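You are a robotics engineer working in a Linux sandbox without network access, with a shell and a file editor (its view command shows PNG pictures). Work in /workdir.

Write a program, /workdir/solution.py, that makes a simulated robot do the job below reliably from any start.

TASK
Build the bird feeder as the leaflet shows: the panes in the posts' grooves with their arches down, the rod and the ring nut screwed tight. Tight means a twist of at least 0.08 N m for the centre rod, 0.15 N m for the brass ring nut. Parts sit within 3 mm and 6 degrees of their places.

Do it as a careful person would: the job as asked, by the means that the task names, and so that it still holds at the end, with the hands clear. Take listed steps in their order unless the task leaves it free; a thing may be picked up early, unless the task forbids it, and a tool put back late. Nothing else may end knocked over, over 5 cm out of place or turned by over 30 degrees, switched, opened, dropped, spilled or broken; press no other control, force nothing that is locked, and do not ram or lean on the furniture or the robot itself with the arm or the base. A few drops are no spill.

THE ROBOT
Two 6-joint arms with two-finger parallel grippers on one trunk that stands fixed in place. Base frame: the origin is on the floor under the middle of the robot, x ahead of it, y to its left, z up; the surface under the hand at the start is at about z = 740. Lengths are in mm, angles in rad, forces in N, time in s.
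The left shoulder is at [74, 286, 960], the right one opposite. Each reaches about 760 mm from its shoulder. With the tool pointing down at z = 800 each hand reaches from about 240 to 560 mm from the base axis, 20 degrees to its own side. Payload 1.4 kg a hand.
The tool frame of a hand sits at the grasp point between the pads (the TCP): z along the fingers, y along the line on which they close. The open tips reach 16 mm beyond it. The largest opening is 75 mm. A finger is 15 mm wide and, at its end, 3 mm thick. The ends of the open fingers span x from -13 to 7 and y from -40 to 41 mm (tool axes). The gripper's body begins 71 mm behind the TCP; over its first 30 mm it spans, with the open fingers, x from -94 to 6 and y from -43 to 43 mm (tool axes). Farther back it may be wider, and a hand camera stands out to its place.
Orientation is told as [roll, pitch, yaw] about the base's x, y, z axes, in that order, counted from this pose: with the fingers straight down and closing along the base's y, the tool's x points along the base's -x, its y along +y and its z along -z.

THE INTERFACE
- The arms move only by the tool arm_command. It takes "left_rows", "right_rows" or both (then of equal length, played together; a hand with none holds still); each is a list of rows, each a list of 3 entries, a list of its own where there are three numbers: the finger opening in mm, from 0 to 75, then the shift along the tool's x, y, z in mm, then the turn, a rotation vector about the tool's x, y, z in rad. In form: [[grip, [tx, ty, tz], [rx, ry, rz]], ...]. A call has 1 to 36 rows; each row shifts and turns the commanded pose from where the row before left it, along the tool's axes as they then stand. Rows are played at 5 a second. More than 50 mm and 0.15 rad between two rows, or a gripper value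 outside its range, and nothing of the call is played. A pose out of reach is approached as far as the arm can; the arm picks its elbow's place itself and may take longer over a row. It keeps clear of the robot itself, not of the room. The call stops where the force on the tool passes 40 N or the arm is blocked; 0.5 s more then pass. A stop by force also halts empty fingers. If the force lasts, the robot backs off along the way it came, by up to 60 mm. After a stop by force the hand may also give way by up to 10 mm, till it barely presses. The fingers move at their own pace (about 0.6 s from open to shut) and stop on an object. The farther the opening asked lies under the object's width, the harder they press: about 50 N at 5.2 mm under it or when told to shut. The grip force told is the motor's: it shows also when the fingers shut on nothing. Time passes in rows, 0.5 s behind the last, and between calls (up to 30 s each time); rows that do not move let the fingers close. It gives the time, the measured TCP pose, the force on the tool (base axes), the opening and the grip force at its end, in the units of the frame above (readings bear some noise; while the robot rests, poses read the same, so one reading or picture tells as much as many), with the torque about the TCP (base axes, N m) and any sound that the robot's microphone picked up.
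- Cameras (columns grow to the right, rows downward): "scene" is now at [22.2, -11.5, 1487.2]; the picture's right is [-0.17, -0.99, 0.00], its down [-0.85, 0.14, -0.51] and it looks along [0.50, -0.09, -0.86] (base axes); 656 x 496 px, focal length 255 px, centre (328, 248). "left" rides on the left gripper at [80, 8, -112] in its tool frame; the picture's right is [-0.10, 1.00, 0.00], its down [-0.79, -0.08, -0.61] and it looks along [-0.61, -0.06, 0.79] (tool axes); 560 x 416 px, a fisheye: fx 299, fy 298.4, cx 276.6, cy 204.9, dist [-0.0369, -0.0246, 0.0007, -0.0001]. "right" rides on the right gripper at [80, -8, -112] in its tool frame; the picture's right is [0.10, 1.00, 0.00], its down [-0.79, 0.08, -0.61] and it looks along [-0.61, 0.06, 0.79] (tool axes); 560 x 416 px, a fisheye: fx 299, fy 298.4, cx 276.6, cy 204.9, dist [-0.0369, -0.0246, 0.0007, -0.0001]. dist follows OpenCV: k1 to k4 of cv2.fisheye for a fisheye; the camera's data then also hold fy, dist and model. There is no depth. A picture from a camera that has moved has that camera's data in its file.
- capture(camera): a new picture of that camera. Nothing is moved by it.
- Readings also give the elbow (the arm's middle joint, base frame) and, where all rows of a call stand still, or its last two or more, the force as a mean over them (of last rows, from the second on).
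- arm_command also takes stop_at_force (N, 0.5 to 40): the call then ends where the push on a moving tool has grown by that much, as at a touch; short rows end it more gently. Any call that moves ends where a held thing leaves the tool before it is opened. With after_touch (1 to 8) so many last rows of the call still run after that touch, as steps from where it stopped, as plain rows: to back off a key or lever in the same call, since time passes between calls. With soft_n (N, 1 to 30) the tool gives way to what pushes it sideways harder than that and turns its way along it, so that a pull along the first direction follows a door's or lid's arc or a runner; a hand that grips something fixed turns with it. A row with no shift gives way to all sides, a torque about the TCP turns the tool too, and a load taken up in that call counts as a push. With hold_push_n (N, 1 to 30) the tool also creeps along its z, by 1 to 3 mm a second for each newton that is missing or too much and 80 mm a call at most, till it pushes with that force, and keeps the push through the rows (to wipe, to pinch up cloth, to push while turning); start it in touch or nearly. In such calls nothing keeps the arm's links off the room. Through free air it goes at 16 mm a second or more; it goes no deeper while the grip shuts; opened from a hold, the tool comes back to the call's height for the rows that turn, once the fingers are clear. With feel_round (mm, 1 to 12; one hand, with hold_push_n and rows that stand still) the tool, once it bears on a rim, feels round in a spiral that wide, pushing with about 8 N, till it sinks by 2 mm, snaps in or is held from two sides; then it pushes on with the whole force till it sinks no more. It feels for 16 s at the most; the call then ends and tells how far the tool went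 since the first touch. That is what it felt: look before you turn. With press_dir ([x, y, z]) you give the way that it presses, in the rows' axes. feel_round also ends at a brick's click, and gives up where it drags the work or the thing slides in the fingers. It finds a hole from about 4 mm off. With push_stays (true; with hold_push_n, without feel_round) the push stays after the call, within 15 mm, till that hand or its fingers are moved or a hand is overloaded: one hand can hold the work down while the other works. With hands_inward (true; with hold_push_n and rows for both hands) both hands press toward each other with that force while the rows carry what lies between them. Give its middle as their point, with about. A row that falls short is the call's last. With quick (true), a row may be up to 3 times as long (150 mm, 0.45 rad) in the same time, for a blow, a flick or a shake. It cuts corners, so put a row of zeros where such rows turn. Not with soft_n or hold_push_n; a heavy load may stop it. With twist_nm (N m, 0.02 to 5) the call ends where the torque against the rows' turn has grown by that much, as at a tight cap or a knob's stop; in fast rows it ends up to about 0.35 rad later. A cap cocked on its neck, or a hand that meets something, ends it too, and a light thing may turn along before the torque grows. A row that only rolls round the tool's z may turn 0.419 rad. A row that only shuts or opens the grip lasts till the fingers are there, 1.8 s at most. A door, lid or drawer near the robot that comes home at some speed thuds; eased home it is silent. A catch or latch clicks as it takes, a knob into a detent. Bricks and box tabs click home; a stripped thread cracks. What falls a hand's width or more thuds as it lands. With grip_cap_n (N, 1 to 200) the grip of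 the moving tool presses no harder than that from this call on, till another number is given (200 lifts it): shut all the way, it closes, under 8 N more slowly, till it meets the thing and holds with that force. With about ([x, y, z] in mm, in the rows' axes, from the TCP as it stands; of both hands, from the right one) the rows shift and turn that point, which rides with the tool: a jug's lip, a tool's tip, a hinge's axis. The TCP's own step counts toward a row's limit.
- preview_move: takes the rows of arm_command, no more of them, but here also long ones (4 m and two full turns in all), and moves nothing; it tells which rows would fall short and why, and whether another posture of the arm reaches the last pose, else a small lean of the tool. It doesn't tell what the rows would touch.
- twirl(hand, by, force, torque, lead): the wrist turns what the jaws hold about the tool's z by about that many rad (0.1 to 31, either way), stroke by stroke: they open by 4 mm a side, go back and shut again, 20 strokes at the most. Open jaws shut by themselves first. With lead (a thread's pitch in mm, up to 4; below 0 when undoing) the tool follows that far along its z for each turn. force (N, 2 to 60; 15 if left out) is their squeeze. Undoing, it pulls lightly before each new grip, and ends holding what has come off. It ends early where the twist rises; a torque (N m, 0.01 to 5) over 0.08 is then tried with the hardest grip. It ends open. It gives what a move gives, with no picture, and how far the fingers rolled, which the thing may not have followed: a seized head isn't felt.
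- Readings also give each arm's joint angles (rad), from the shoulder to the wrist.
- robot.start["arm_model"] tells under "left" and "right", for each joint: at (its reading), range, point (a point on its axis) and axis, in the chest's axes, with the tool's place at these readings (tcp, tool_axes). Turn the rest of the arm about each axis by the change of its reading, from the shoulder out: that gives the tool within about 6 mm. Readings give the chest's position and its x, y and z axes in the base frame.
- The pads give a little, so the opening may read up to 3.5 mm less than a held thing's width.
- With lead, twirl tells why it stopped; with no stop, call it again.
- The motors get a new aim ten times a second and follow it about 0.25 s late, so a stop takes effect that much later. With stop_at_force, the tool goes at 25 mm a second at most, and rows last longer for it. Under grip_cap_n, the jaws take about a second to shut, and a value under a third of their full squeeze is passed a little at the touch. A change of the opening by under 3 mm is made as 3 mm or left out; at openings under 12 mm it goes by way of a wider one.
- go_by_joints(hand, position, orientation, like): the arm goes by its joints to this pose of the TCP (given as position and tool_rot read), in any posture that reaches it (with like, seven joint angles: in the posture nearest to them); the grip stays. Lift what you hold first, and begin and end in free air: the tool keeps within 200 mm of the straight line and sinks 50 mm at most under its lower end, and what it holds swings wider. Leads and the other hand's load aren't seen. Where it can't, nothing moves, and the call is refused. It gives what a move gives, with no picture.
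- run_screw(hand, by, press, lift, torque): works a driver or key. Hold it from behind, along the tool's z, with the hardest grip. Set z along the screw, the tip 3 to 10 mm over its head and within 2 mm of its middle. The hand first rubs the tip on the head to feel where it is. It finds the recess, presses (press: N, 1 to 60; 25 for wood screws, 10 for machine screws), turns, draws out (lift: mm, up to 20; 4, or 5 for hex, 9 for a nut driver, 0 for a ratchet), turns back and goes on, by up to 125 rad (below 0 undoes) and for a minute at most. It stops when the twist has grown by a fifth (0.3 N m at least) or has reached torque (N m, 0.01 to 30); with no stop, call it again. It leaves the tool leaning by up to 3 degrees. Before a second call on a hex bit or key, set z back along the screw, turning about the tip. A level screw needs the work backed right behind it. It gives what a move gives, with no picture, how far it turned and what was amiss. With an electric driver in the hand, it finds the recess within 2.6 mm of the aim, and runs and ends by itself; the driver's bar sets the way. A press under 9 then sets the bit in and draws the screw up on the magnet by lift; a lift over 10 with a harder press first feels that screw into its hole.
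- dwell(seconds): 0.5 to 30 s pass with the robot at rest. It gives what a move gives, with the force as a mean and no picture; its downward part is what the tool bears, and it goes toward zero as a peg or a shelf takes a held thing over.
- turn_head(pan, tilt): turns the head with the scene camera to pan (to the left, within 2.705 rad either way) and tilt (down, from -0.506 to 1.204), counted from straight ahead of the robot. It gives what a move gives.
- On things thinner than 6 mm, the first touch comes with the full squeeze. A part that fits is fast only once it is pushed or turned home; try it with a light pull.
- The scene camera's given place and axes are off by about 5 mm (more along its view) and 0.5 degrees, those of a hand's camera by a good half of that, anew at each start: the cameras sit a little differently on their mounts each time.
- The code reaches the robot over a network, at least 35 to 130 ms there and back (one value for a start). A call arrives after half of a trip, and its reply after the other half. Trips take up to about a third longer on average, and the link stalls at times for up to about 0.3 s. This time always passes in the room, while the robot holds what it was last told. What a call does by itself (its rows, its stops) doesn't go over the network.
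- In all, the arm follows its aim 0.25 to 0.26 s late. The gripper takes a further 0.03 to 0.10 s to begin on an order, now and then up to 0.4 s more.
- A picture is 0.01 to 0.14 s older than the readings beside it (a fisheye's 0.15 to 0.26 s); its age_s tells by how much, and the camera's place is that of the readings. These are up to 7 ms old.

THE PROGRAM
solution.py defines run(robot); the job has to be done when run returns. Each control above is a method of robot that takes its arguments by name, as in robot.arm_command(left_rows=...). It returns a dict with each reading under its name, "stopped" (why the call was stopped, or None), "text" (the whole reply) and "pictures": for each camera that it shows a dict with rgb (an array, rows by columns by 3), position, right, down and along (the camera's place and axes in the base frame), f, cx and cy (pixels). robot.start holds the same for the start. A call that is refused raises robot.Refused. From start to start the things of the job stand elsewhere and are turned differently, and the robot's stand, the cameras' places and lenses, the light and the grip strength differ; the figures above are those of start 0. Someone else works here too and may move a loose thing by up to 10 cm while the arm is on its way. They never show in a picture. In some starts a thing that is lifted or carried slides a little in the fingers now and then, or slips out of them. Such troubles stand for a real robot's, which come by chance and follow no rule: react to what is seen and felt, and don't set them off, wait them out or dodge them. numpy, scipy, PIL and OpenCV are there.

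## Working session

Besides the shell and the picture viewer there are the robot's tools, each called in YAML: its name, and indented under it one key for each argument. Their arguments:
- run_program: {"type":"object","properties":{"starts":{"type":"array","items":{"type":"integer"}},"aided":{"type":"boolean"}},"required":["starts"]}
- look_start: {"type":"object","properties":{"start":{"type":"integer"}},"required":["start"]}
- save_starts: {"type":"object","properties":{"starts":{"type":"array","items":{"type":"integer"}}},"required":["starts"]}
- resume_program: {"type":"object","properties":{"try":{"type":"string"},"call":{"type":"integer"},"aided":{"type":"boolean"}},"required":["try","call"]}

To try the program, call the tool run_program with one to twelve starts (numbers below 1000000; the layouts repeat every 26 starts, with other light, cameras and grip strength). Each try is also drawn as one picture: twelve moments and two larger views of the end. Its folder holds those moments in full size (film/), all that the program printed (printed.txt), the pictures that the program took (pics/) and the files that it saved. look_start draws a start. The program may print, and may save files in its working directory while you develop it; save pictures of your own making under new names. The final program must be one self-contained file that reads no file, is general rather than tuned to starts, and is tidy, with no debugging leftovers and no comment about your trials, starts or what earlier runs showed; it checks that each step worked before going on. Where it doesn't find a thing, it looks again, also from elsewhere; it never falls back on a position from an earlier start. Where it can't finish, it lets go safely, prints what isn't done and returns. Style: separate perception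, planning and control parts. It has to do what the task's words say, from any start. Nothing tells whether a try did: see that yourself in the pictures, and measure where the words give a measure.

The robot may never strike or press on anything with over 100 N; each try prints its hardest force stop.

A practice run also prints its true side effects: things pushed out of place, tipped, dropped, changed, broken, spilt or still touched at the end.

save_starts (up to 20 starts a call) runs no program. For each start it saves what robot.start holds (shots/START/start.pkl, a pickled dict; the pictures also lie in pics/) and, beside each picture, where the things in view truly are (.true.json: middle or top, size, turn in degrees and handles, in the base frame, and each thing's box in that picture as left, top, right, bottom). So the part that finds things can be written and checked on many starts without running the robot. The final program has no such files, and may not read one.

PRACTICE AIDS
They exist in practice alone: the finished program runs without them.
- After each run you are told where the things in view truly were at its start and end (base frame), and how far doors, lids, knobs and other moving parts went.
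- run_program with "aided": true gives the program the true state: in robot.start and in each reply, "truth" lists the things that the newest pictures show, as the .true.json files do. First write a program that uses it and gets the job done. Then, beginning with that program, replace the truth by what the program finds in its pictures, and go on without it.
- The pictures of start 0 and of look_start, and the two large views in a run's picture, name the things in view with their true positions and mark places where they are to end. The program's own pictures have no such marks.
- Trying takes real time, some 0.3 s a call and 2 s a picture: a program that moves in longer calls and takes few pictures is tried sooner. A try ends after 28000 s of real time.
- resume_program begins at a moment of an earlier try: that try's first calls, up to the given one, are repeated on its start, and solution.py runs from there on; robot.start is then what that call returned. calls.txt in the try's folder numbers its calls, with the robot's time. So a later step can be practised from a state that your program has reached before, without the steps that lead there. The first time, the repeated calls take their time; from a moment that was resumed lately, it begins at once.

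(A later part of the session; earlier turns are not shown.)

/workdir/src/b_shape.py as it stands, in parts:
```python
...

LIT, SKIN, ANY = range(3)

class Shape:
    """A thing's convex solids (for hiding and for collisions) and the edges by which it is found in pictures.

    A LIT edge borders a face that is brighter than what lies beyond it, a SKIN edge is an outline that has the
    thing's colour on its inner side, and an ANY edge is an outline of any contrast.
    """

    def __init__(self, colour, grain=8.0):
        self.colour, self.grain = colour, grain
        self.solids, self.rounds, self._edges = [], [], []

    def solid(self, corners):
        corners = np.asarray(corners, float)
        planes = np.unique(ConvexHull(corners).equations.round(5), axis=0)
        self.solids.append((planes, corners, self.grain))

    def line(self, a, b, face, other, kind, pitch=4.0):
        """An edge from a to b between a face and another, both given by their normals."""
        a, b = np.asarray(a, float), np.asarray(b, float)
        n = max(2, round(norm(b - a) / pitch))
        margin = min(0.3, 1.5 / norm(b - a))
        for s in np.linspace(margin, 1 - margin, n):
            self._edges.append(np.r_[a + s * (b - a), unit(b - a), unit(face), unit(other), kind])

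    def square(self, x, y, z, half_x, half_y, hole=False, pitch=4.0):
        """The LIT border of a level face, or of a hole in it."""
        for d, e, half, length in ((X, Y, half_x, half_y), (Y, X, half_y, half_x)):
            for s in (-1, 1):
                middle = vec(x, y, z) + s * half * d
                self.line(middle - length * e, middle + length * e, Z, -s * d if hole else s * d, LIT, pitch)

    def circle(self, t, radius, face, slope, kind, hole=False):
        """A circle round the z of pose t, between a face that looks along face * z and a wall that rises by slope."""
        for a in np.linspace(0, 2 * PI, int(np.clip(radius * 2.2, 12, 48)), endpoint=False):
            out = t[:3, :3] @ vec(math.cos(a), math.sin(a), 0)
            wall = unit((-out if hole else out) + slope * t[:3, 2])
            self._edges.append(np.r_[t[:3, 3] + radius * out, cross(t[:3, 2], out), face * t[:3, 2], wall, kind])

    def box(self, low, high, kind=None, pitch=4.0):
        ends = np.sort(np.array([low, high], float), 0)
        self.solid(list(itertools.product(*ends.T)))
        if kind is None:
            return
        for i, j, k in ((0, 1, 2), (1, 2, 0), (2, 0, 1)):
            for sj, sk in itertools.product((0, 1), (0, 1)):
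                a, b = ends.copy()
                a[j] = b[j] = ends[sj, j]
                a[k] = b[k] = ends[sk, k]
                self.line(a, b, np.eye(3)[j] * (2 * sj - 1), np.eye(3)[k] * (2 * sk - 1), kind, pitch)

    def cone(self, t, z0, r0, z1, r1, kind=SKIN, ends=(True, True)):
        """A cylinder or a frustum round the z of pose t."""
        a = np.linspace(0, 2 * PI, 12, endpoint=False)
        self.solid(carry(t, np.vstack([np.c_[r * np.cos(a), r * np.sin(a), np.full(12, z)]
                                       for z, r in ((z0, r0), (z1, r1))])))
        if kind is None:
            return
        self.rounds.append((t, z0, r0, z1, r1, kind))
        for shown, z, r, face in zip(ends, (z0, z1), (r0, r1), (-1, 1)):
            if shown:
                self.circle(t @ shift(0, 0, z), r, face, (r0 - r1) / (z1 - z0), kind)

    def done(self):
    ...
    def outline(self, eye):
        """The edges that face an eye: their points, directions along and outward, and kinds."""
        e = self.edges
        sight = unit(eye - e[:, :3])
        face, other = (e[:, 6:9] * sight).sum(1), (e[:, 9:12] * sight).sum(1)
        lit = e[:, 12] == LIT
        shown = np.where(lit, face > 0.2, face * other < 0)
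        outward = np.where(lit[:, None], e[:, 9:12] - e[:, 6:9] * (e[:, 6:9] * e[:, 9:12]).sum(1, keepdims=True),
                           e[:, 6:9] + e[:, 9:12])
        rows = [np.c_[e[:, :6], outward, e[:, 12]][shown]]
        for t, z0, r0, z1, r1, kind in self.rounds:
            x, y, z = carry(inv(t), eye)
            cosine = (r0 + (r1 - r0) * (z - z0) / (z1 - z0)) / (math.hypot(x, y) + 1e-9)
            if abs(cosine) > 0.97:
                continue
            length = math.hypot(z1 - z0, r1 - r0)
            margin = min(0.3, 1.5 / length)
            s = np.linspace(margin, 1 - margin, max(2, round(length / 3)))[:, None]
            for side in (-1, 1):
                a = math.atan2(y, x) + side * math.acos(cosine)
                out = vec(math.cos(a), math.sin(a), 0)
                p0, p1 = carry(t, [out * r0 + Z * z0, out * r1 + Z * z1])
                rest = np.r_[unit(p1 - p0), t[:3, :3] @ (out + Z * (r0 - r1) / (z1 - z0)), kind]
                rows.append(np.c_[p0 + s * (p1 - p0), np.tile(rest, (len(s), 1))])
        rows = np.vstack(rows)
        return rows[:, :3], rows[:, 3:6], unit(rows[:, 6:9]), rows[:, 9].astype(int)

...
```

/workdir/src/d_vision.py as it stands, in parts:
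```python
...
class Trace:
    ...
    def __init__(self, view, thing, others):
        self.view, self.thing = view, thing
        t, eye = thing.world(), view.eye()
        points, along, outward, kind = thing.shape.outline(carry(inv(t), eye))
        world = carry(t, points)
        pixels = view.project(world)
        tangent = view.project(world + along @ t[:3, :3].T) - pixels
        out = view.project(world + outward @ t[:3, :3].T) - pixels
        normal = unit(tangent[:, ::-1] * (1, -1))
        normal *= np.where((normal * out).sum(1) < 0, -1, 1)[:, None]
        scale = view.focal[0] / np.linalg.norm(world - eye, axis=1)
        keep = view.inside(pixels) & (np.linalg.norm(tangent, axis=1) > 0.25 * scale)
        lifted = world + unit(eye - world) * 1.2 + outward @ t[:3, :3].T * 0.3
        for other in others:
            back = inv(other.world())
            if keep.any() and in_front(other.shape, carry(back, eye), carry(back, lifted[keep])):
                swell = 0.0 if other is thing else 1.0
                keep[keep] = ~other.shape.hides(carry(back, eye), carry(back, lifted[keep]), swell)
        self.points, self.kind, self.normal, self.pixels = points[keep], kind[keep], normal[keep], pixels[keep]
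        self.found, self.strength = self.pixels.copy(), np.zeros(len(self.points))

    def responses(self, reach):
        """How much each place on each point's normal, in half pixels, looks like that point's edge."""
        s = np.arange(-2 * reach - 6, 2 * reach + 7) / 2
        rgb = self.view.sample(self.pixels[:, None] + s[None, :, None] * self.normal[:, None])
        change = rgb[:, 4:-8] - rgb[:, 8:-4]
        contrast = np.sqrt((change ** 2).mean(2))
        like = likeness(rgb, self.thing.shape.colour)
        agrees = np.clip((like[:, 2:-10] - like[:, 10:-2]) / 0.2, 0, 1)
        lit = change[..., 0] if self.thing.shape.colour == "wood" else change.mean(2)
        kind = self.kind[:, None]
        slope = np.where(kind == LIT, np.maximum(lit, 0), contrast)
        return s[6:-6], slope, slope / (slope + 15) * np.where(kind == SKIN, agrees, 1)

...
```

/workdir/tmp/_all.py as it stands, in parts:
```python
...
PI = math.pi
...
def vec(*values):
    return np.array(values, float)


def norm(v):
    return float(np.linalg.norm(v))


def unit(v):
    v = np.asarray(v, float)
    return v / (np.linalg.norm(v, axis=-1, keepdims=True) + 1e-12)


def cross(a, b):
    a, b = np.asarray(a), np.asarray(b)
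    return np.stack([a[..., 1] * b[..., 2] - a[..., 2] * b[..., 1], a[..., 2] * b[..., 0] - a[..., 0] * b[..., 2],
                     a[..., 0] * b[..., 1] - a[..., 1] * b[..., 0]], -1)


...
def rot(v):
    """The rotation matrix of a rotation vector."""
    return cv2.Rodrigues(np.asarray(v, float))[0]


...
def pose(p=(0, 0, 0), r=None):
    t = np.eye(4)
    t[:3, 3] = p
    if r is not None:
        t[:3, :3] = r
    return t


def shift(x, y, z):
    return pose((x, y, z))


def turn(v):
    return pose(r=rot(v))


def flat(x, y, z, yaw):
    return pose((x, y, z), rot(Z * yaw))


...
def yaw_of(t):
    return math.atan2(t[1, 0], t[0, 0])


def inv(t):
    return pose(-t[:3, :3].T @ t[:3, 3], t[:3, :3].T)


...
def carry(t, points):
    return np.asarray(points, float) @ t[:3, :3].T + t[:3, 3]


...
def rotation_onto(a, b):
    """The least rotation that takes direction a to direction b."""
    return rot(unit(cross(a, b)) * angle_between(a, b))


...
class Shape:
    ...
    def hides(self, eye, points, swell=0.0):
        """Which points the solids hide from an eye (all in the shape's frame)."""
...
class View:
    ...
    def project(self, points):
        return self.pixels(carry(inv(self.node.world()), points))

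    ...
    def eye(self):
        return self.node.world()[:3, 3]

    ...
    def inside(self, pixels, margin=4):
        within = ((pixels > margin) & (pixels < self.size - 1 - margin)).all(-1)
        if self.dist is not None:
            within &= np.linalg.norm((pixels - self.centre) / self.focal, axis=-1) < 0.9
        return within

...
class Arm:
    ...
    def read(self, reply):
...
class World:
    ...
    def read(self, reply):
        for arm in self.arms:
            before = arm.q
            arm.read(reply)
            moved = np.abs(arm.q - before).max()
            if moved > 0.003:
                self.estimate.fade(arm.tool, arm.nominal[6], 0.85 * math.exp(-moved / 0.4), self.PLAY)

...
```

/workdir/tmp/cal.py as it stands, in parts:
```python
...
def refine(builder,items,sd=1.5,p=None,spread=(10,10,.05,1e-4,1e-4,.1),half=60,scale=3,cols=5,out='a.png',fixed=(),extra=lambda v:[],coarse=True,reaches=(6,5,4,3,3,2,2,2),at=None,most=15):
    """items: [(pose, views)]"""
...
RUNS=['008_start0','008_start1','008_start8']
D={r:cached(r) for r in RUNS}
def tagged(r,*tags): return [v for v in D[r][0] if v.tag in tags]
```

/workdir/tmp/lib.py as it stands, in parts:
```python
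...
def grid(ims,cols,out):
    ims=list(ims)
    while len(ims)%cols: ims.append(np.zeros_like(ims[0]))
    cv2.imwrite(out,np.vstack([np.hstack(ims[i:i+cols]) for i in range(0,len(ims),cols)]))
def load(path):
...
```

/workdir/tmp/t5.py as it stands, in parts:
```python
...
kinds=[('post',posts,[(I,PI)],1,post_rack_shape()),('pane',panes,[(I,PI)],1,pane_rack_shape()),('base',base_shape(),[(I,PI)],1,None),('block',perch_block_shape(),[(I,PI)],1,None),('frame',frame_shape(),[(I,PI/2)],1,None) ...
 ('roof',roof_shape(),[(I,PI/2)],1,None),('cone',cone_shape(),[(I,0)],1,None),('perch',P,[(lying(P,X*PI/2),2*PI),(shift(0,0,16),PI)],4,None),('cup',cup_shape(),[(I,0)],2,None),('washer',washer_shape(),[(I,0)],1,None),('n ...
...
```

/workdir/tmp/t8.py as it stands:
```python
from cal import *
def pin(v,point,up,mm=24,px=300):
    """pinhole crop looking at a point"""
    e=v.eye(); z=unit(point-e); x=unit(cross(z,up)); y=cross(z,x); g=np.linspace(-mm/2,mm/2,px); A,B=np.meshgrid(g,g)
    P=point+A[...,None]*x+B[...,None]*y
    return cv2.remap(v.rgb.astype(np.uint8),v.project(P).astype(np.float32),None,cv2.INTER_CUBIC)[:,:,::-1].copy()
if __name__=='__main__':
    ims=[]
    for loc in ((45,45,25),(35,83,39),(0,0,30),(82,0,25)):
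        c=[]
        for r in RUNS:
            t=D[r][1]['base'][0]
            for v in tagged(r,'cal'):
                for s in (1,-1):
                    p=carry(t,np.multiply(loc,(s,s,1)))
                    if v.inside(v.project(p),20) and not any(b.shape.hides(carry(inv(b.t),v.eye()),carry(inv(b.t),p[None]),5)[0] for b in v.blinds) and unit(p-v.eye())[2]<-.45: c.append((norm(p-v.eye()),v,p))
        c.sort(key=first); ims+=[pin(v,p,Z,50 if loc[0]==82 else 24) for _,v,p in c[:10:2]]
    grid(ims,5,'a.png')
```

View /workdir/tmp/a.png

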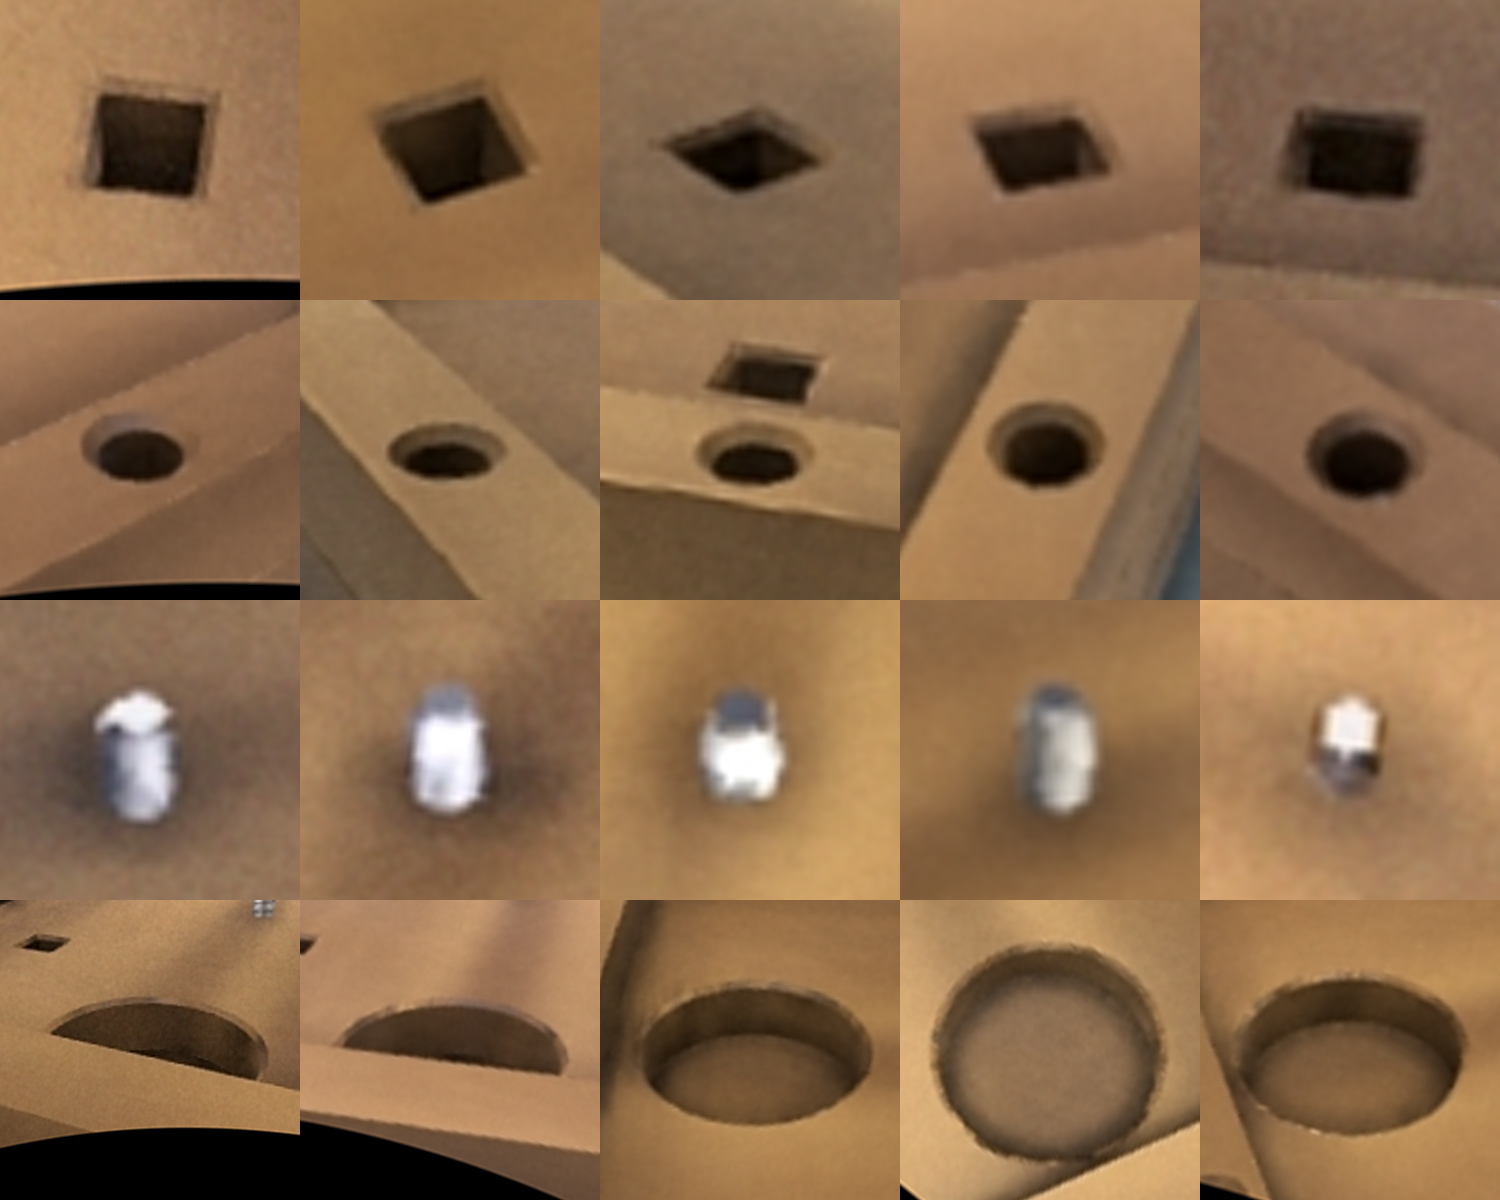

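```bash
cd /workdir/tmp && cat > t9.py <<'E'
from t8 import *
ims=[]
def near(name,loc,mm,n=5,tags=None,k=0):
    c=[]
    for r in RUNS:
        for t in D[r][1][name][:4]:
            for v in D[r][0]:
                p=carry(t,loc)
                if tags and v.tag not in tags: continue
                if v.inside(v.project(p),30) and not any(b.shape.hides(carry(inv(b.t),v.eye()),carry(inv(b.t),p[None]),5)[0] for b in v.blinds): c.append((norm(p-v.eye()),v,p))
    c.sort(key=first); return [pin(v,p,Z,mm) for _,v,p in c[k:k+n]]
ims+=near('post',(0,0,104),50,10)+near('post',(0,0,5),50,5,['post2','block0'])+near('cone',(0,0,20),90)+near('cup',(0,0,17),70)+near('perch',(35,0,10),60)
grid(ims,5,'a.png')
E
python3 t9.py
```

```text
(no output)
```

View /workdir/tmp/a.png

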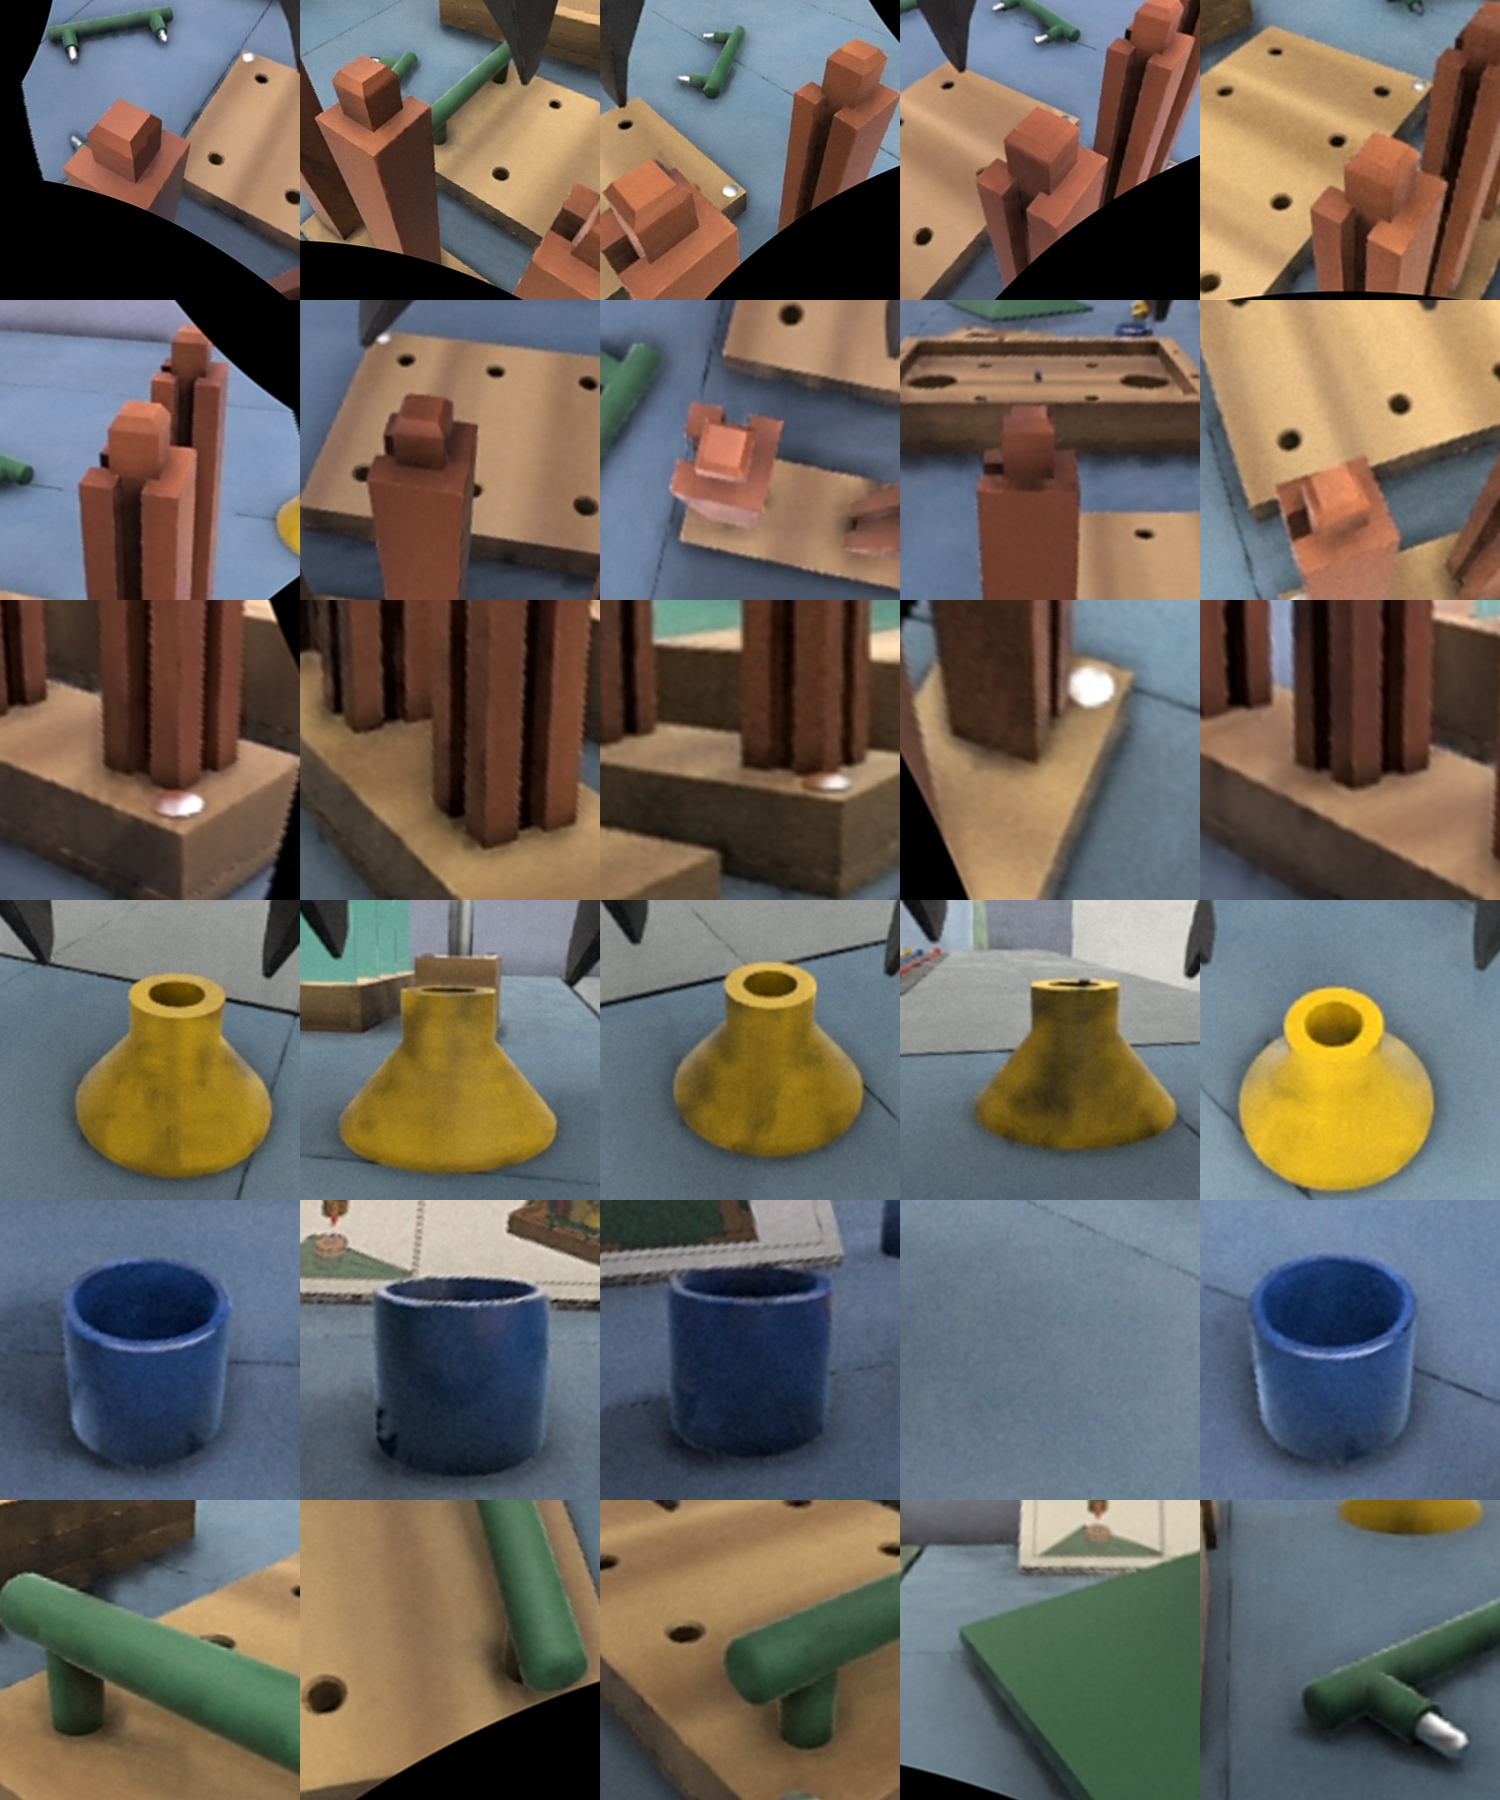

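```bash
cd /workdir && python3 - <<'E'
s=open('src/b_shape.py').read()
old=s[s.index("    def square(self"):s.index("    def box(self")]
new='''    def square(self, x, y, z, half_x, half_y, hole=False, pitch=4.0):
        """The LIT border of a level face, or of a hole in it."""
        for d, e, half, length in ((X, Y, half_x, half_y), (Y, X, half_y, half_x)):
            for s in (-1, 1):
                middle = vec(x, y, z) + s * half * d
                self.line(middle - length * e, middle + length * e, Z, -s * d if hole else s * d, LIT, pitch)

    def mortise(self, x, y, z, half, chamfer):
        """A square hole with a chamfer in a level face."""
        for (d, e), s in itertools.product(((X, Y), (Y, X)), (-1, 1)):
            low, high = vec(x, y, z - chamfer) + s * half * d, vec(x, y, z) + s * (half + chamfer) * d
            self.line(low - half * e, low + half * e, Z - s * d, -s * d, LIT, 2.4)
            self.line(high - half * e, high + half * e, Z, Z - s * d, BRINK, 2.4)

    def bore(self, t, radius, chamfer=0.0):
        """A round hole in the face that looks along the z of pose t."""
        if chamfer:
            self.circle(t @ shift(0, 0, -chamfer), radius, (-1, 1), (-1, 0), LIT)
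            self.circle(t, radius + chamfer, (0, 1), (-1, 1), BRINK)
        else:
            self.circle(t, radius, (0, 1), (-1, 0), LIT)

    def circle(self, t, radius, face, other, kind):
        """A circle round the z of pose t between two faces, their normals given outward and along z."""
        for a in np.linspace(0, 2 * PI, int(np.clip(radius * 2.2 + 0.37, 12, 48)), endpoint=False):
            axes = np.array([t[:3, :3] @ vec(math.cos(a), math.sin(a), 0), t[:3, 2]])
            self._edges.append(np.r_[t[:3, 3] + radius * axes[0], cross(axes[1], axes[0]), unit(face @ axes),
                                     unit(other @ axes), kind])

'''
s=s.replace(old,new)
s=s.replace("self.circle(t @ shift(0, 0, z), r, face, (r0 - r1) / (z1 - z0), kind)","self.circle(t @ shift(0, 0, z), r, (0, face), (1, (r0 - r1) / (z1 - z0)), kind)")
s=s.replace("LIT, SKIN, ANY = range(3)","LIT, BRINK, SKIN, ANY = range(4)")
s=s.replace('''    A LIT edge borders a face that is brighter than what lies beyond it, a SKIN edge is an outline that has the
    thing's colour on its inner side, and an ANY edge is an outline of any contrast.''','''    A LIT edge borders a face that is brighter than what lies beyond it; so does a BRINK, which shows only while the
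    next face is turned away. A SKIN edge is an outline with the thing's colour inside, an ANY edge one of any contrast.''')
old=s[s.index('        """The edges that face an eye'):s.index("        for t, z0, r0, z1, r1, kind in self.rounds")]
s=s.replace(old,'''        """The edges that face an eye: their points, the directions along, outward and off the surface, and kinds."""
        e = self.edges
        sight = unit(eye - e[:, :3])
        face, other = (e[:, 6:9] * sight).sum(1), (e[:, 9:12] * sight).sum(1)
        lit = e[:, 12:] <= BRINK
        shown = np.choose(np.minimum(e[:, 12], 2).astype(int), [face > 0.2, (face > 0.2) & (other < 0), face * other < 0])
        outward = unit(np.where(lit, e[:, 9:12] - e[:, 6:9] * (e[:, 6:9] * e[:, 9:12]).sum(1, keepdims=True),
                                e[:, 6:9] + e[:, 9:12]))
        rows = [np.c_[e[:, :6], outward, np.where(lit, 2 * e[:, 6:9], 0.3 * outward), e[:, 12]][shown]]
''')
s=s.replace("""                rest = np.r_[unit(p1 - p0), t[:3, :3] @ (out + Z * (r0 - r1) / (z1 - z0)), kind]
""","""                out = unit(t[:3, :3] @ (out + Z * (r0 - r1) / (z1 - z0)))
                rest = np.r_[unit(p1 - p0), out, 0.3 * out, kind]
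""")
s=s.replace("return rows[:, :3], rows[:, 3:6], unit(rows[:, 6:9]), rows[:, 9].astype(int)","return rows[:, :3], rows[:, 3:6], rows[:, 6:9], rows[:, 9:12], rows[:, 12].astype(int)")
open('src/b_shape.py','w').write(s)
s=open('src/d_vision.py').read()
s=s.replace("points, along, outward, kind = thing","points, along, outward, off, kind = thing").replace("+ outward @ t[:3, :3].T * 0.3","+ off @ t[:3, :3].T").replace("np.where(kind == LIT, np.maximum","np.where(kind <= BRINK, np.maximum")
open('src/d_vision.py','w').write(s)
E
cat > src/c_things.py <<'E'


# Each part's origin is the middle of the face that it sits on when it is built in; z is up.
FLOOR, RIM, RECESS = 25.0, 39.0, 10.0
POST_LENGTH, TENON, POST_AT = 102.0, 10.0, 45.0
ROD_LENGTH, STUD = 172.0, 22.0
SIDES = (-1, 1)
CORNERS = tuple(itertools.product(SIDES, SIDES))


def base_shape(floor=FLOOR, rim=RIM, wall=14.0, bore=3.3, mortise=4.3, recess=18.4, stud=10.0, c1=1.2, c2=1.0, c3=0.8):
    s = Shape("wood", 14)
    s.box((-120, -90, 0), (120, 90, floor))
    s.cone(pose(), floor, 3, floor + stud, 3, None)
    for k in SIDES:
        s.box((-120, k * (90 - wall), floor), (120, k * 90, rim))
        s.box((k * (120 - wall), -90, floor), (k * 120, 90, rim))
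        s.bore(shift(k * 82, 0, floor), recess, c3)
    for k, m in CORNERS:
        s.bore(shift(k * 113, m * 35, rim), bore, c1)
        s.bore(shift(k * 35, m * 83, rim), bore, c1)
        s.mortise(k * POST_AT, m * POST_AT, floor, mortise, c2)
    s.square(0, 0, rim, 120, 90, pitch=7.7)
    s.square(0, 0, rim, 120 - wall, 90 - wall, True, pitch=7.7)
    return s.done()


def block_shape(long, wide, high, holes=(), bore=3.6, chamfer=1.2):
    """A wooden holder that is screwed to the table."""
    s = Shape("wood")
    s.box((-long, -wide, 0), (long, wide, high))
    s.square(0, 0, high, long, wide, pitch=5.1)
    for x, y in holes:
        s.bore(shift(x, y, high), bore, chamfer)
    return s.done()


def perch_block_shape(long=85.0, wide=55.0, high=16.0, apart=43.0, bore=3.6, chamfer=1.2):
    return block_shape(long, wide, high, itertools.product(apart * (np.arange(4) - 1.5), (-35, 35)), bore, chamfer)


def post_rack_shape(long=89.0, wide=16.0, high=14.0):
    return block_shape(long, wide, high)


def pane_rack_shape(long=80.0, wide=47.0, high=24.0):
    return block_shape(long, wide, high)


def rod_block_shape(half=20.0, high=40.0, bore=7.0, chamfer=1.2):
    return block_shape(half, half, high, [(0, 0)], bore, chamfer)


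def rod_shape(radius=6.0, length=ROD_LENGTH, stud=STUD, thin=3.0):
    s = Shape("steel", 5)
    s.cone(pose(), 0, radius, length, radius, ANY)
    s.cone(pose(), length, thin, length + stud, thin, ANY, (False, True))
    return s.done()


def cone_shape(foot=31.0, skirt=2.0, neck=12.0, shoulder=28.0, high=38.0, bore=7.0):
    s = Shape("yellow")
    s.cone(pose(), 0, foot, skirt, foot, ends=(True, False))
    s.cone(pose(), skirt, foot, shoulder, neck, ends=(True, False))
    s.cone(pose(), shoulder, neck, high, neck, ends=(False, True))
    s.bore(shift(0, 0, high), bore)
    return s.done()


def cup_shape(radius=18.0, high=34.0, inner=15.5):
    s = Shape("blue")
    s.cone(pose(), 0, radius, high, radius)
    s.bore(shift(0, 0, high), inner)
    return s.done()


def post_shape(half=7.0, length=POST_LENGTH, tenon=TENON, thin=4.0, groove=2.1):
    """A post; its grooves face along +x and +y."""
    s = Shape("red", 5)
    s.box((-half, -half, 0), (half, half, length), SKIN, 3.1)
    s.box((-thin, -thin, 1.3 - tenon), (thin, thin, 0), SKIN, 2.3)
    s.box((-thin, -thin, length), (thin, thin, length + tenon - 1.3), SKIN, 2.3)
    for (d, e), k in itertools.product(((X, Y), (Y, X)), SIDES):
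        s.line(half * d + k * groove * e + 2 * Z, half * d + k * groove * e + (length - 14) * Z, d, -k * e, LIT, 5.3)
    return s.done()


def pane_shape(wide=41.0, thick=1.5, high=98.0):
    s = Shape("glass", 6)
    s.box((-wide, -thick, 0), (wide, thick, high), SKIN, 3.1)
    return s.done()


def frame_shape(half=58.0, inner=30.0, high=12.0, mortise=4.3, chamfer=1.0):
    s = Shape("wood")
    for k in SIDES:
        s.box((-half, k * inner, 0), (half, k * half, high))
        s.box((k * inner, -half, 0), (k * half, half, high))
    s.square(0, 0, high, half, half, pitch=5.1)
    s.square(0, 0, high, inner, inner, True, 5.1)
    for k, m in CORNERS:
        s.mortise(k * POST_AT, m * POST_AT, high, mortise, chamfer)
    return s.done()


def perch_shape(half=50.0, radius=6.0, high=21.0, leg=5.0, pin=10.0, thin=3.0):
    s = Shape("green", 5)
    s.cone(pose(Z * high, rot(Y * PI / 2)), -half, radius, half, radius)
    for k in SIDES:
        s.cone(shift(k * 35, 0, 0), 0, leg, high - radius, leg, ends=(True, False))
        s.cone(shift(k * 35, 0, 0), -pin, thin, 0, thin, ANY, (True, False))
    return s.done()


def roof_shape(half=80.0, eave=3.0, top=12.0, ridge=38.0, neck=12.0, high=50.0, bore=6.5):
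    s = Shape("green", 12)
    rings = [[(k * r, m * r, z) for k, m in ((1, 1), (-1, 1), (-1, -1), (1, -1))]
             for r, z in ((half, 0), (half, eave), (top, ridge))]
    s.solid(np.vstack(rings))
    slopes = [rot(Z * i * PI / 2) @ vec(ridge - eave, 0, half - top) for i in range(5)]
    for i in range(4):
        s.line(rings[0][i - 1], rings[0][i], -Z, slopes[i] * (1, 1, 0), SKIN, 5.1)
        s.line(rings[1][i - 1], rings[1][i], slopes[i], slopes[i] * (1, 1, 0), SKIN, 5.1)
        s.line(rings[1][i], rings[2][i], slopes[i], slopes[i + 1], SKIN, 5.1)
    s.grain = 5
    s.cone(pose(), ridge, neck, high, neck, ANY, (False, True))
    s.bore(shift(0, 0, high), bore)
    return s.done()


def washer_shape(radius=15.0, high=8.0, bore=3.6):
    s = Shape("copper", 5)
    s.cone(pose(), 0, radius, high, radius)
    s.bore(shift(0, 0, high), bore)
    return s.done()


def nut_shape(radius=12.0, high=20.0, middle=33.0, ring=11.5, wire=2.5, bore=3.0):
    """The ring nut; its ring lies in the plane y = 0."""
    s = Shape("brass", 5)
    s.cone(pose(), 0, radius, high, radius)
    s.bore(turn(X * PI), bore)
    centres = [vec(ring * math.sin(a), 0, middle + ring * math.cos(a)) for a in np.arange(13) * PI / 6]
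    for a, b in zip(centres, centres[1:]):
        s.cone(pose(a, rotation_onto(Z, b - a)), 0, wire, norm(b - a), wire, ends=(False, False))
    return s.done()
E
cd tmp && cat >> cal.py <<'E'
import json
def true(r,name):
    s=int(r.split('start')[1]); T=json.load(open(f'../shots/{s}/pics/000_scene.true.json')); T=T if isinstance(T,list) else T['things']
    b=[x for x in T if 'base' in x['name']][0]; e=D[r][1]['base'][0]; y=np.radians(b['yaw']); y+=np.round((yaw_of(e)-y)/PI)*PI
    G=e@inv(flat(*b['centre'][:2],740,y))
    return [(G@flat(*x['centre'],np.radians(x['yaw'])),x) for x in T if name in x['name']]
def stack(files,out='a.png'):
    ims=[cv2.imread(f) for f in files]; w=max(i.shape[1] for i in ims); cv2.imwrite(out,np.vstack([np.pad(i,((0,0),(0,w-i.shape[1]),(0,0))) for i in ims]))
E
cat > t7.py <<'E'
from cal import *
for n in ('post','pane','cone','perch','cup','frame','base'): print(true(RUNS[1],n)[0][1])
print('base'); refine(base_shape,[(D[r][1]['base'][0],tagged(r,'cal')) for r in RUNS],coarse=False,half=200,scale=2,cols=2,out='d.png',most=4,reaches=(3,3,2,2))
print('frame'); refine(frame_shape,[(D[r][1]['frame'][0],tagged(r,'frame0')) for r in RUNS],half=130,scale=1,cols=6,out='a.png',most=6)
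print('roof'); th,_=refine(roof_shape,[(shift(0,0,6)@D[r][1]['roof'][0],tagged(r,'roof0')) for r in RUNS],sd=4,spread=(10,10,3,1e-4,1e-4,.1),half=130,scale=2,cols=3,out='b.png',most=6,reaches=(20,16,12,10,8,6,5,4,3,3,2,2)); print([t.t[:3,3] for t in th])
print('block'); th,_=refine(perch_block_shape,[(true(r,'post')[0][0]@flat(104,-68,-66,-PI/2),tagged(r,'block0')) for r in RUNS],half=130,scale=1,cols=6,out='c.png',most=6); print([carry(inv(true(r,'post')[0][0]),t.t[:3,3]) for t,r in zip(th,RUNS)])
print('cone'); refine(cone_shape,[(true(r,'cone')[0][0]@shift(0,0,-19),tagged(r,'cone0')) for r in RUNS[:1]],half=75,scale=2,out='e.png')
stack(['b.png','c.png','e.png'])
E
python3 t7.py
```

```text
{'name': 'grooved post', 'centre': [416.0, -166.0, 806.0], 'size': [16.0, 16.0, 120.0], 'yaw': 90.0, 'tilt': 0, 'foot_top_z': [746.0, 866.0], 'box': [407, 258, 423, 286]}
{'name': 'feeder pane', 'centre': [414.0, -264.0, 793.0], 'size': [80.0, 3.0, 98.0], 'yaw': -90.0, 'tilt': 2, 'foot_top_z': [744.0, 842.0], 'box': [435, 268, 481, 285]}
{'name': 'seed cone', 'centre': [665.0, -224.0, 759.0], 'size': [62.0, 62.0, 38.0], 'yaw': -14.0, 'tilt': 0, 'foot_top_z': [740.0, 778.0], 'box': [414, 198, 435, 219]}
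{'name': 'green perch', 'centre': [305.0, -29.0, 745.0], 'size': [100.0, 12.0, 37.0], 'yaw': -133.0, 'tilt': 88, 'foot_top_z': [739.0, 752.0], 'box': [333, 307, 370, 344]}
{'name': 'blue water cup', 'centre': [676.0, 174.0, 757.0], 'size': [36.0, 36.0, 34.0], 'yaw': -79.0, 'tilt': 0, 'foot_top_z': [740.0, 774.0], 'box': [282, 187, 295, 204]}
{'name': 'top frame', 'centre': [354.0, 378.0, 746.0], 'size': [116.0, 116.0, 12.0], 'yaw': 70.0, 'tilt': 0, 'foot_top_z': [740.0, 752.0], 'box': [153, 264, 222, 323]}
{'name': 'feeder base', 'centre': [413.0, 183.0, 759.0], 'size': [240.0, 180.0, 39.0], 'yaw': 0.0, 'tilt': 0, 'foot_top_z': [740.0, 779.0], 'box': [221, 229, 311, 325]}
base
floor=25.5±0.11, rim=39.11±0.1, wall=14.06±0.01, bore=3.49±0.01, mortise=4.72±0.01, recess=18.86±0.01, stud=10.0±1.5, c1=0.94±0.02, c2=1.03±0.04, c3=1.2±0.04 rms 0.48
shares [0.95 0.61 0.81 0.89 0.86 0.7  0.92 0.74 0.89 0.96 0.95 0.77 0.69 0.88 0.71 0.91 0.97 0.89 0.95 0.9  0.97 0.84 0.94 0.9  0.83 0.91 0.96 0.85 0.88 0.92 0.91 0.95 0.98 0.64 0.98 0.83 0.67 0.88 0.92
 0.73 0.97 0.87 0.96 0.89 0.94 0.82 0.95 0.88]
frame
half=57.94±0.02, inner=30.01±0.02, high=12.24±0.16, mortise=4.7±0.02, chamfer=0.83±0.03 rms 0.57
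shares [0.91 0.9  0.88 0.84 0.91 0.9  0.86 0.91 0.89 0.85 0.9  0.94 0.79 0.83 0.8  0.84 0.93 0.82]
roof
half=79.97±0.09, eave=3.52±0.14, top=12.33±3.55, ridge=38.54±1.85, neck=13.75±0.03, high=53.29±0.11, bore=7.8±0.03 rms 0.52
shares [0.94 0.38 0.94 0.94 0.83 0.9  0.85 0.93 0.94 0.91 0.79 0.49 0.96 0.96 0.93 0.96 0.91 0.91]
[array([464.914, 505.614, 749.21 ]), array([364.585, 620.14 , 747.632]), array([419.297, 400.838, 747.435])]
block
long=84.69±0.06, wide=54.85±0.03, high=17.41±0.19, apart=42.95±0.03, bore=3.9±0.01, chamfer=0.58±0.03 rms 0.51
shares [0.85 0.91 0.95 0.94 0.96 0.91 0.93 0.92 0.77 0.96 0.81 0.9  0.84 0.58 0.83]
[array([104.39 , -68.759, -66.003]), array([103.816, -67.72 , -66.002]), array([103.622, -67.788, -65.994])]
cone
foot=31.4±0.06, skirt=0.13±0.06, neck=12.98±0.04, shoulder=24.02±0.15, high=37.38±0.1, bore=7.63±0.05 rms 0.45
shares [0.98 0.99 0.79 0.92 0.99]
```

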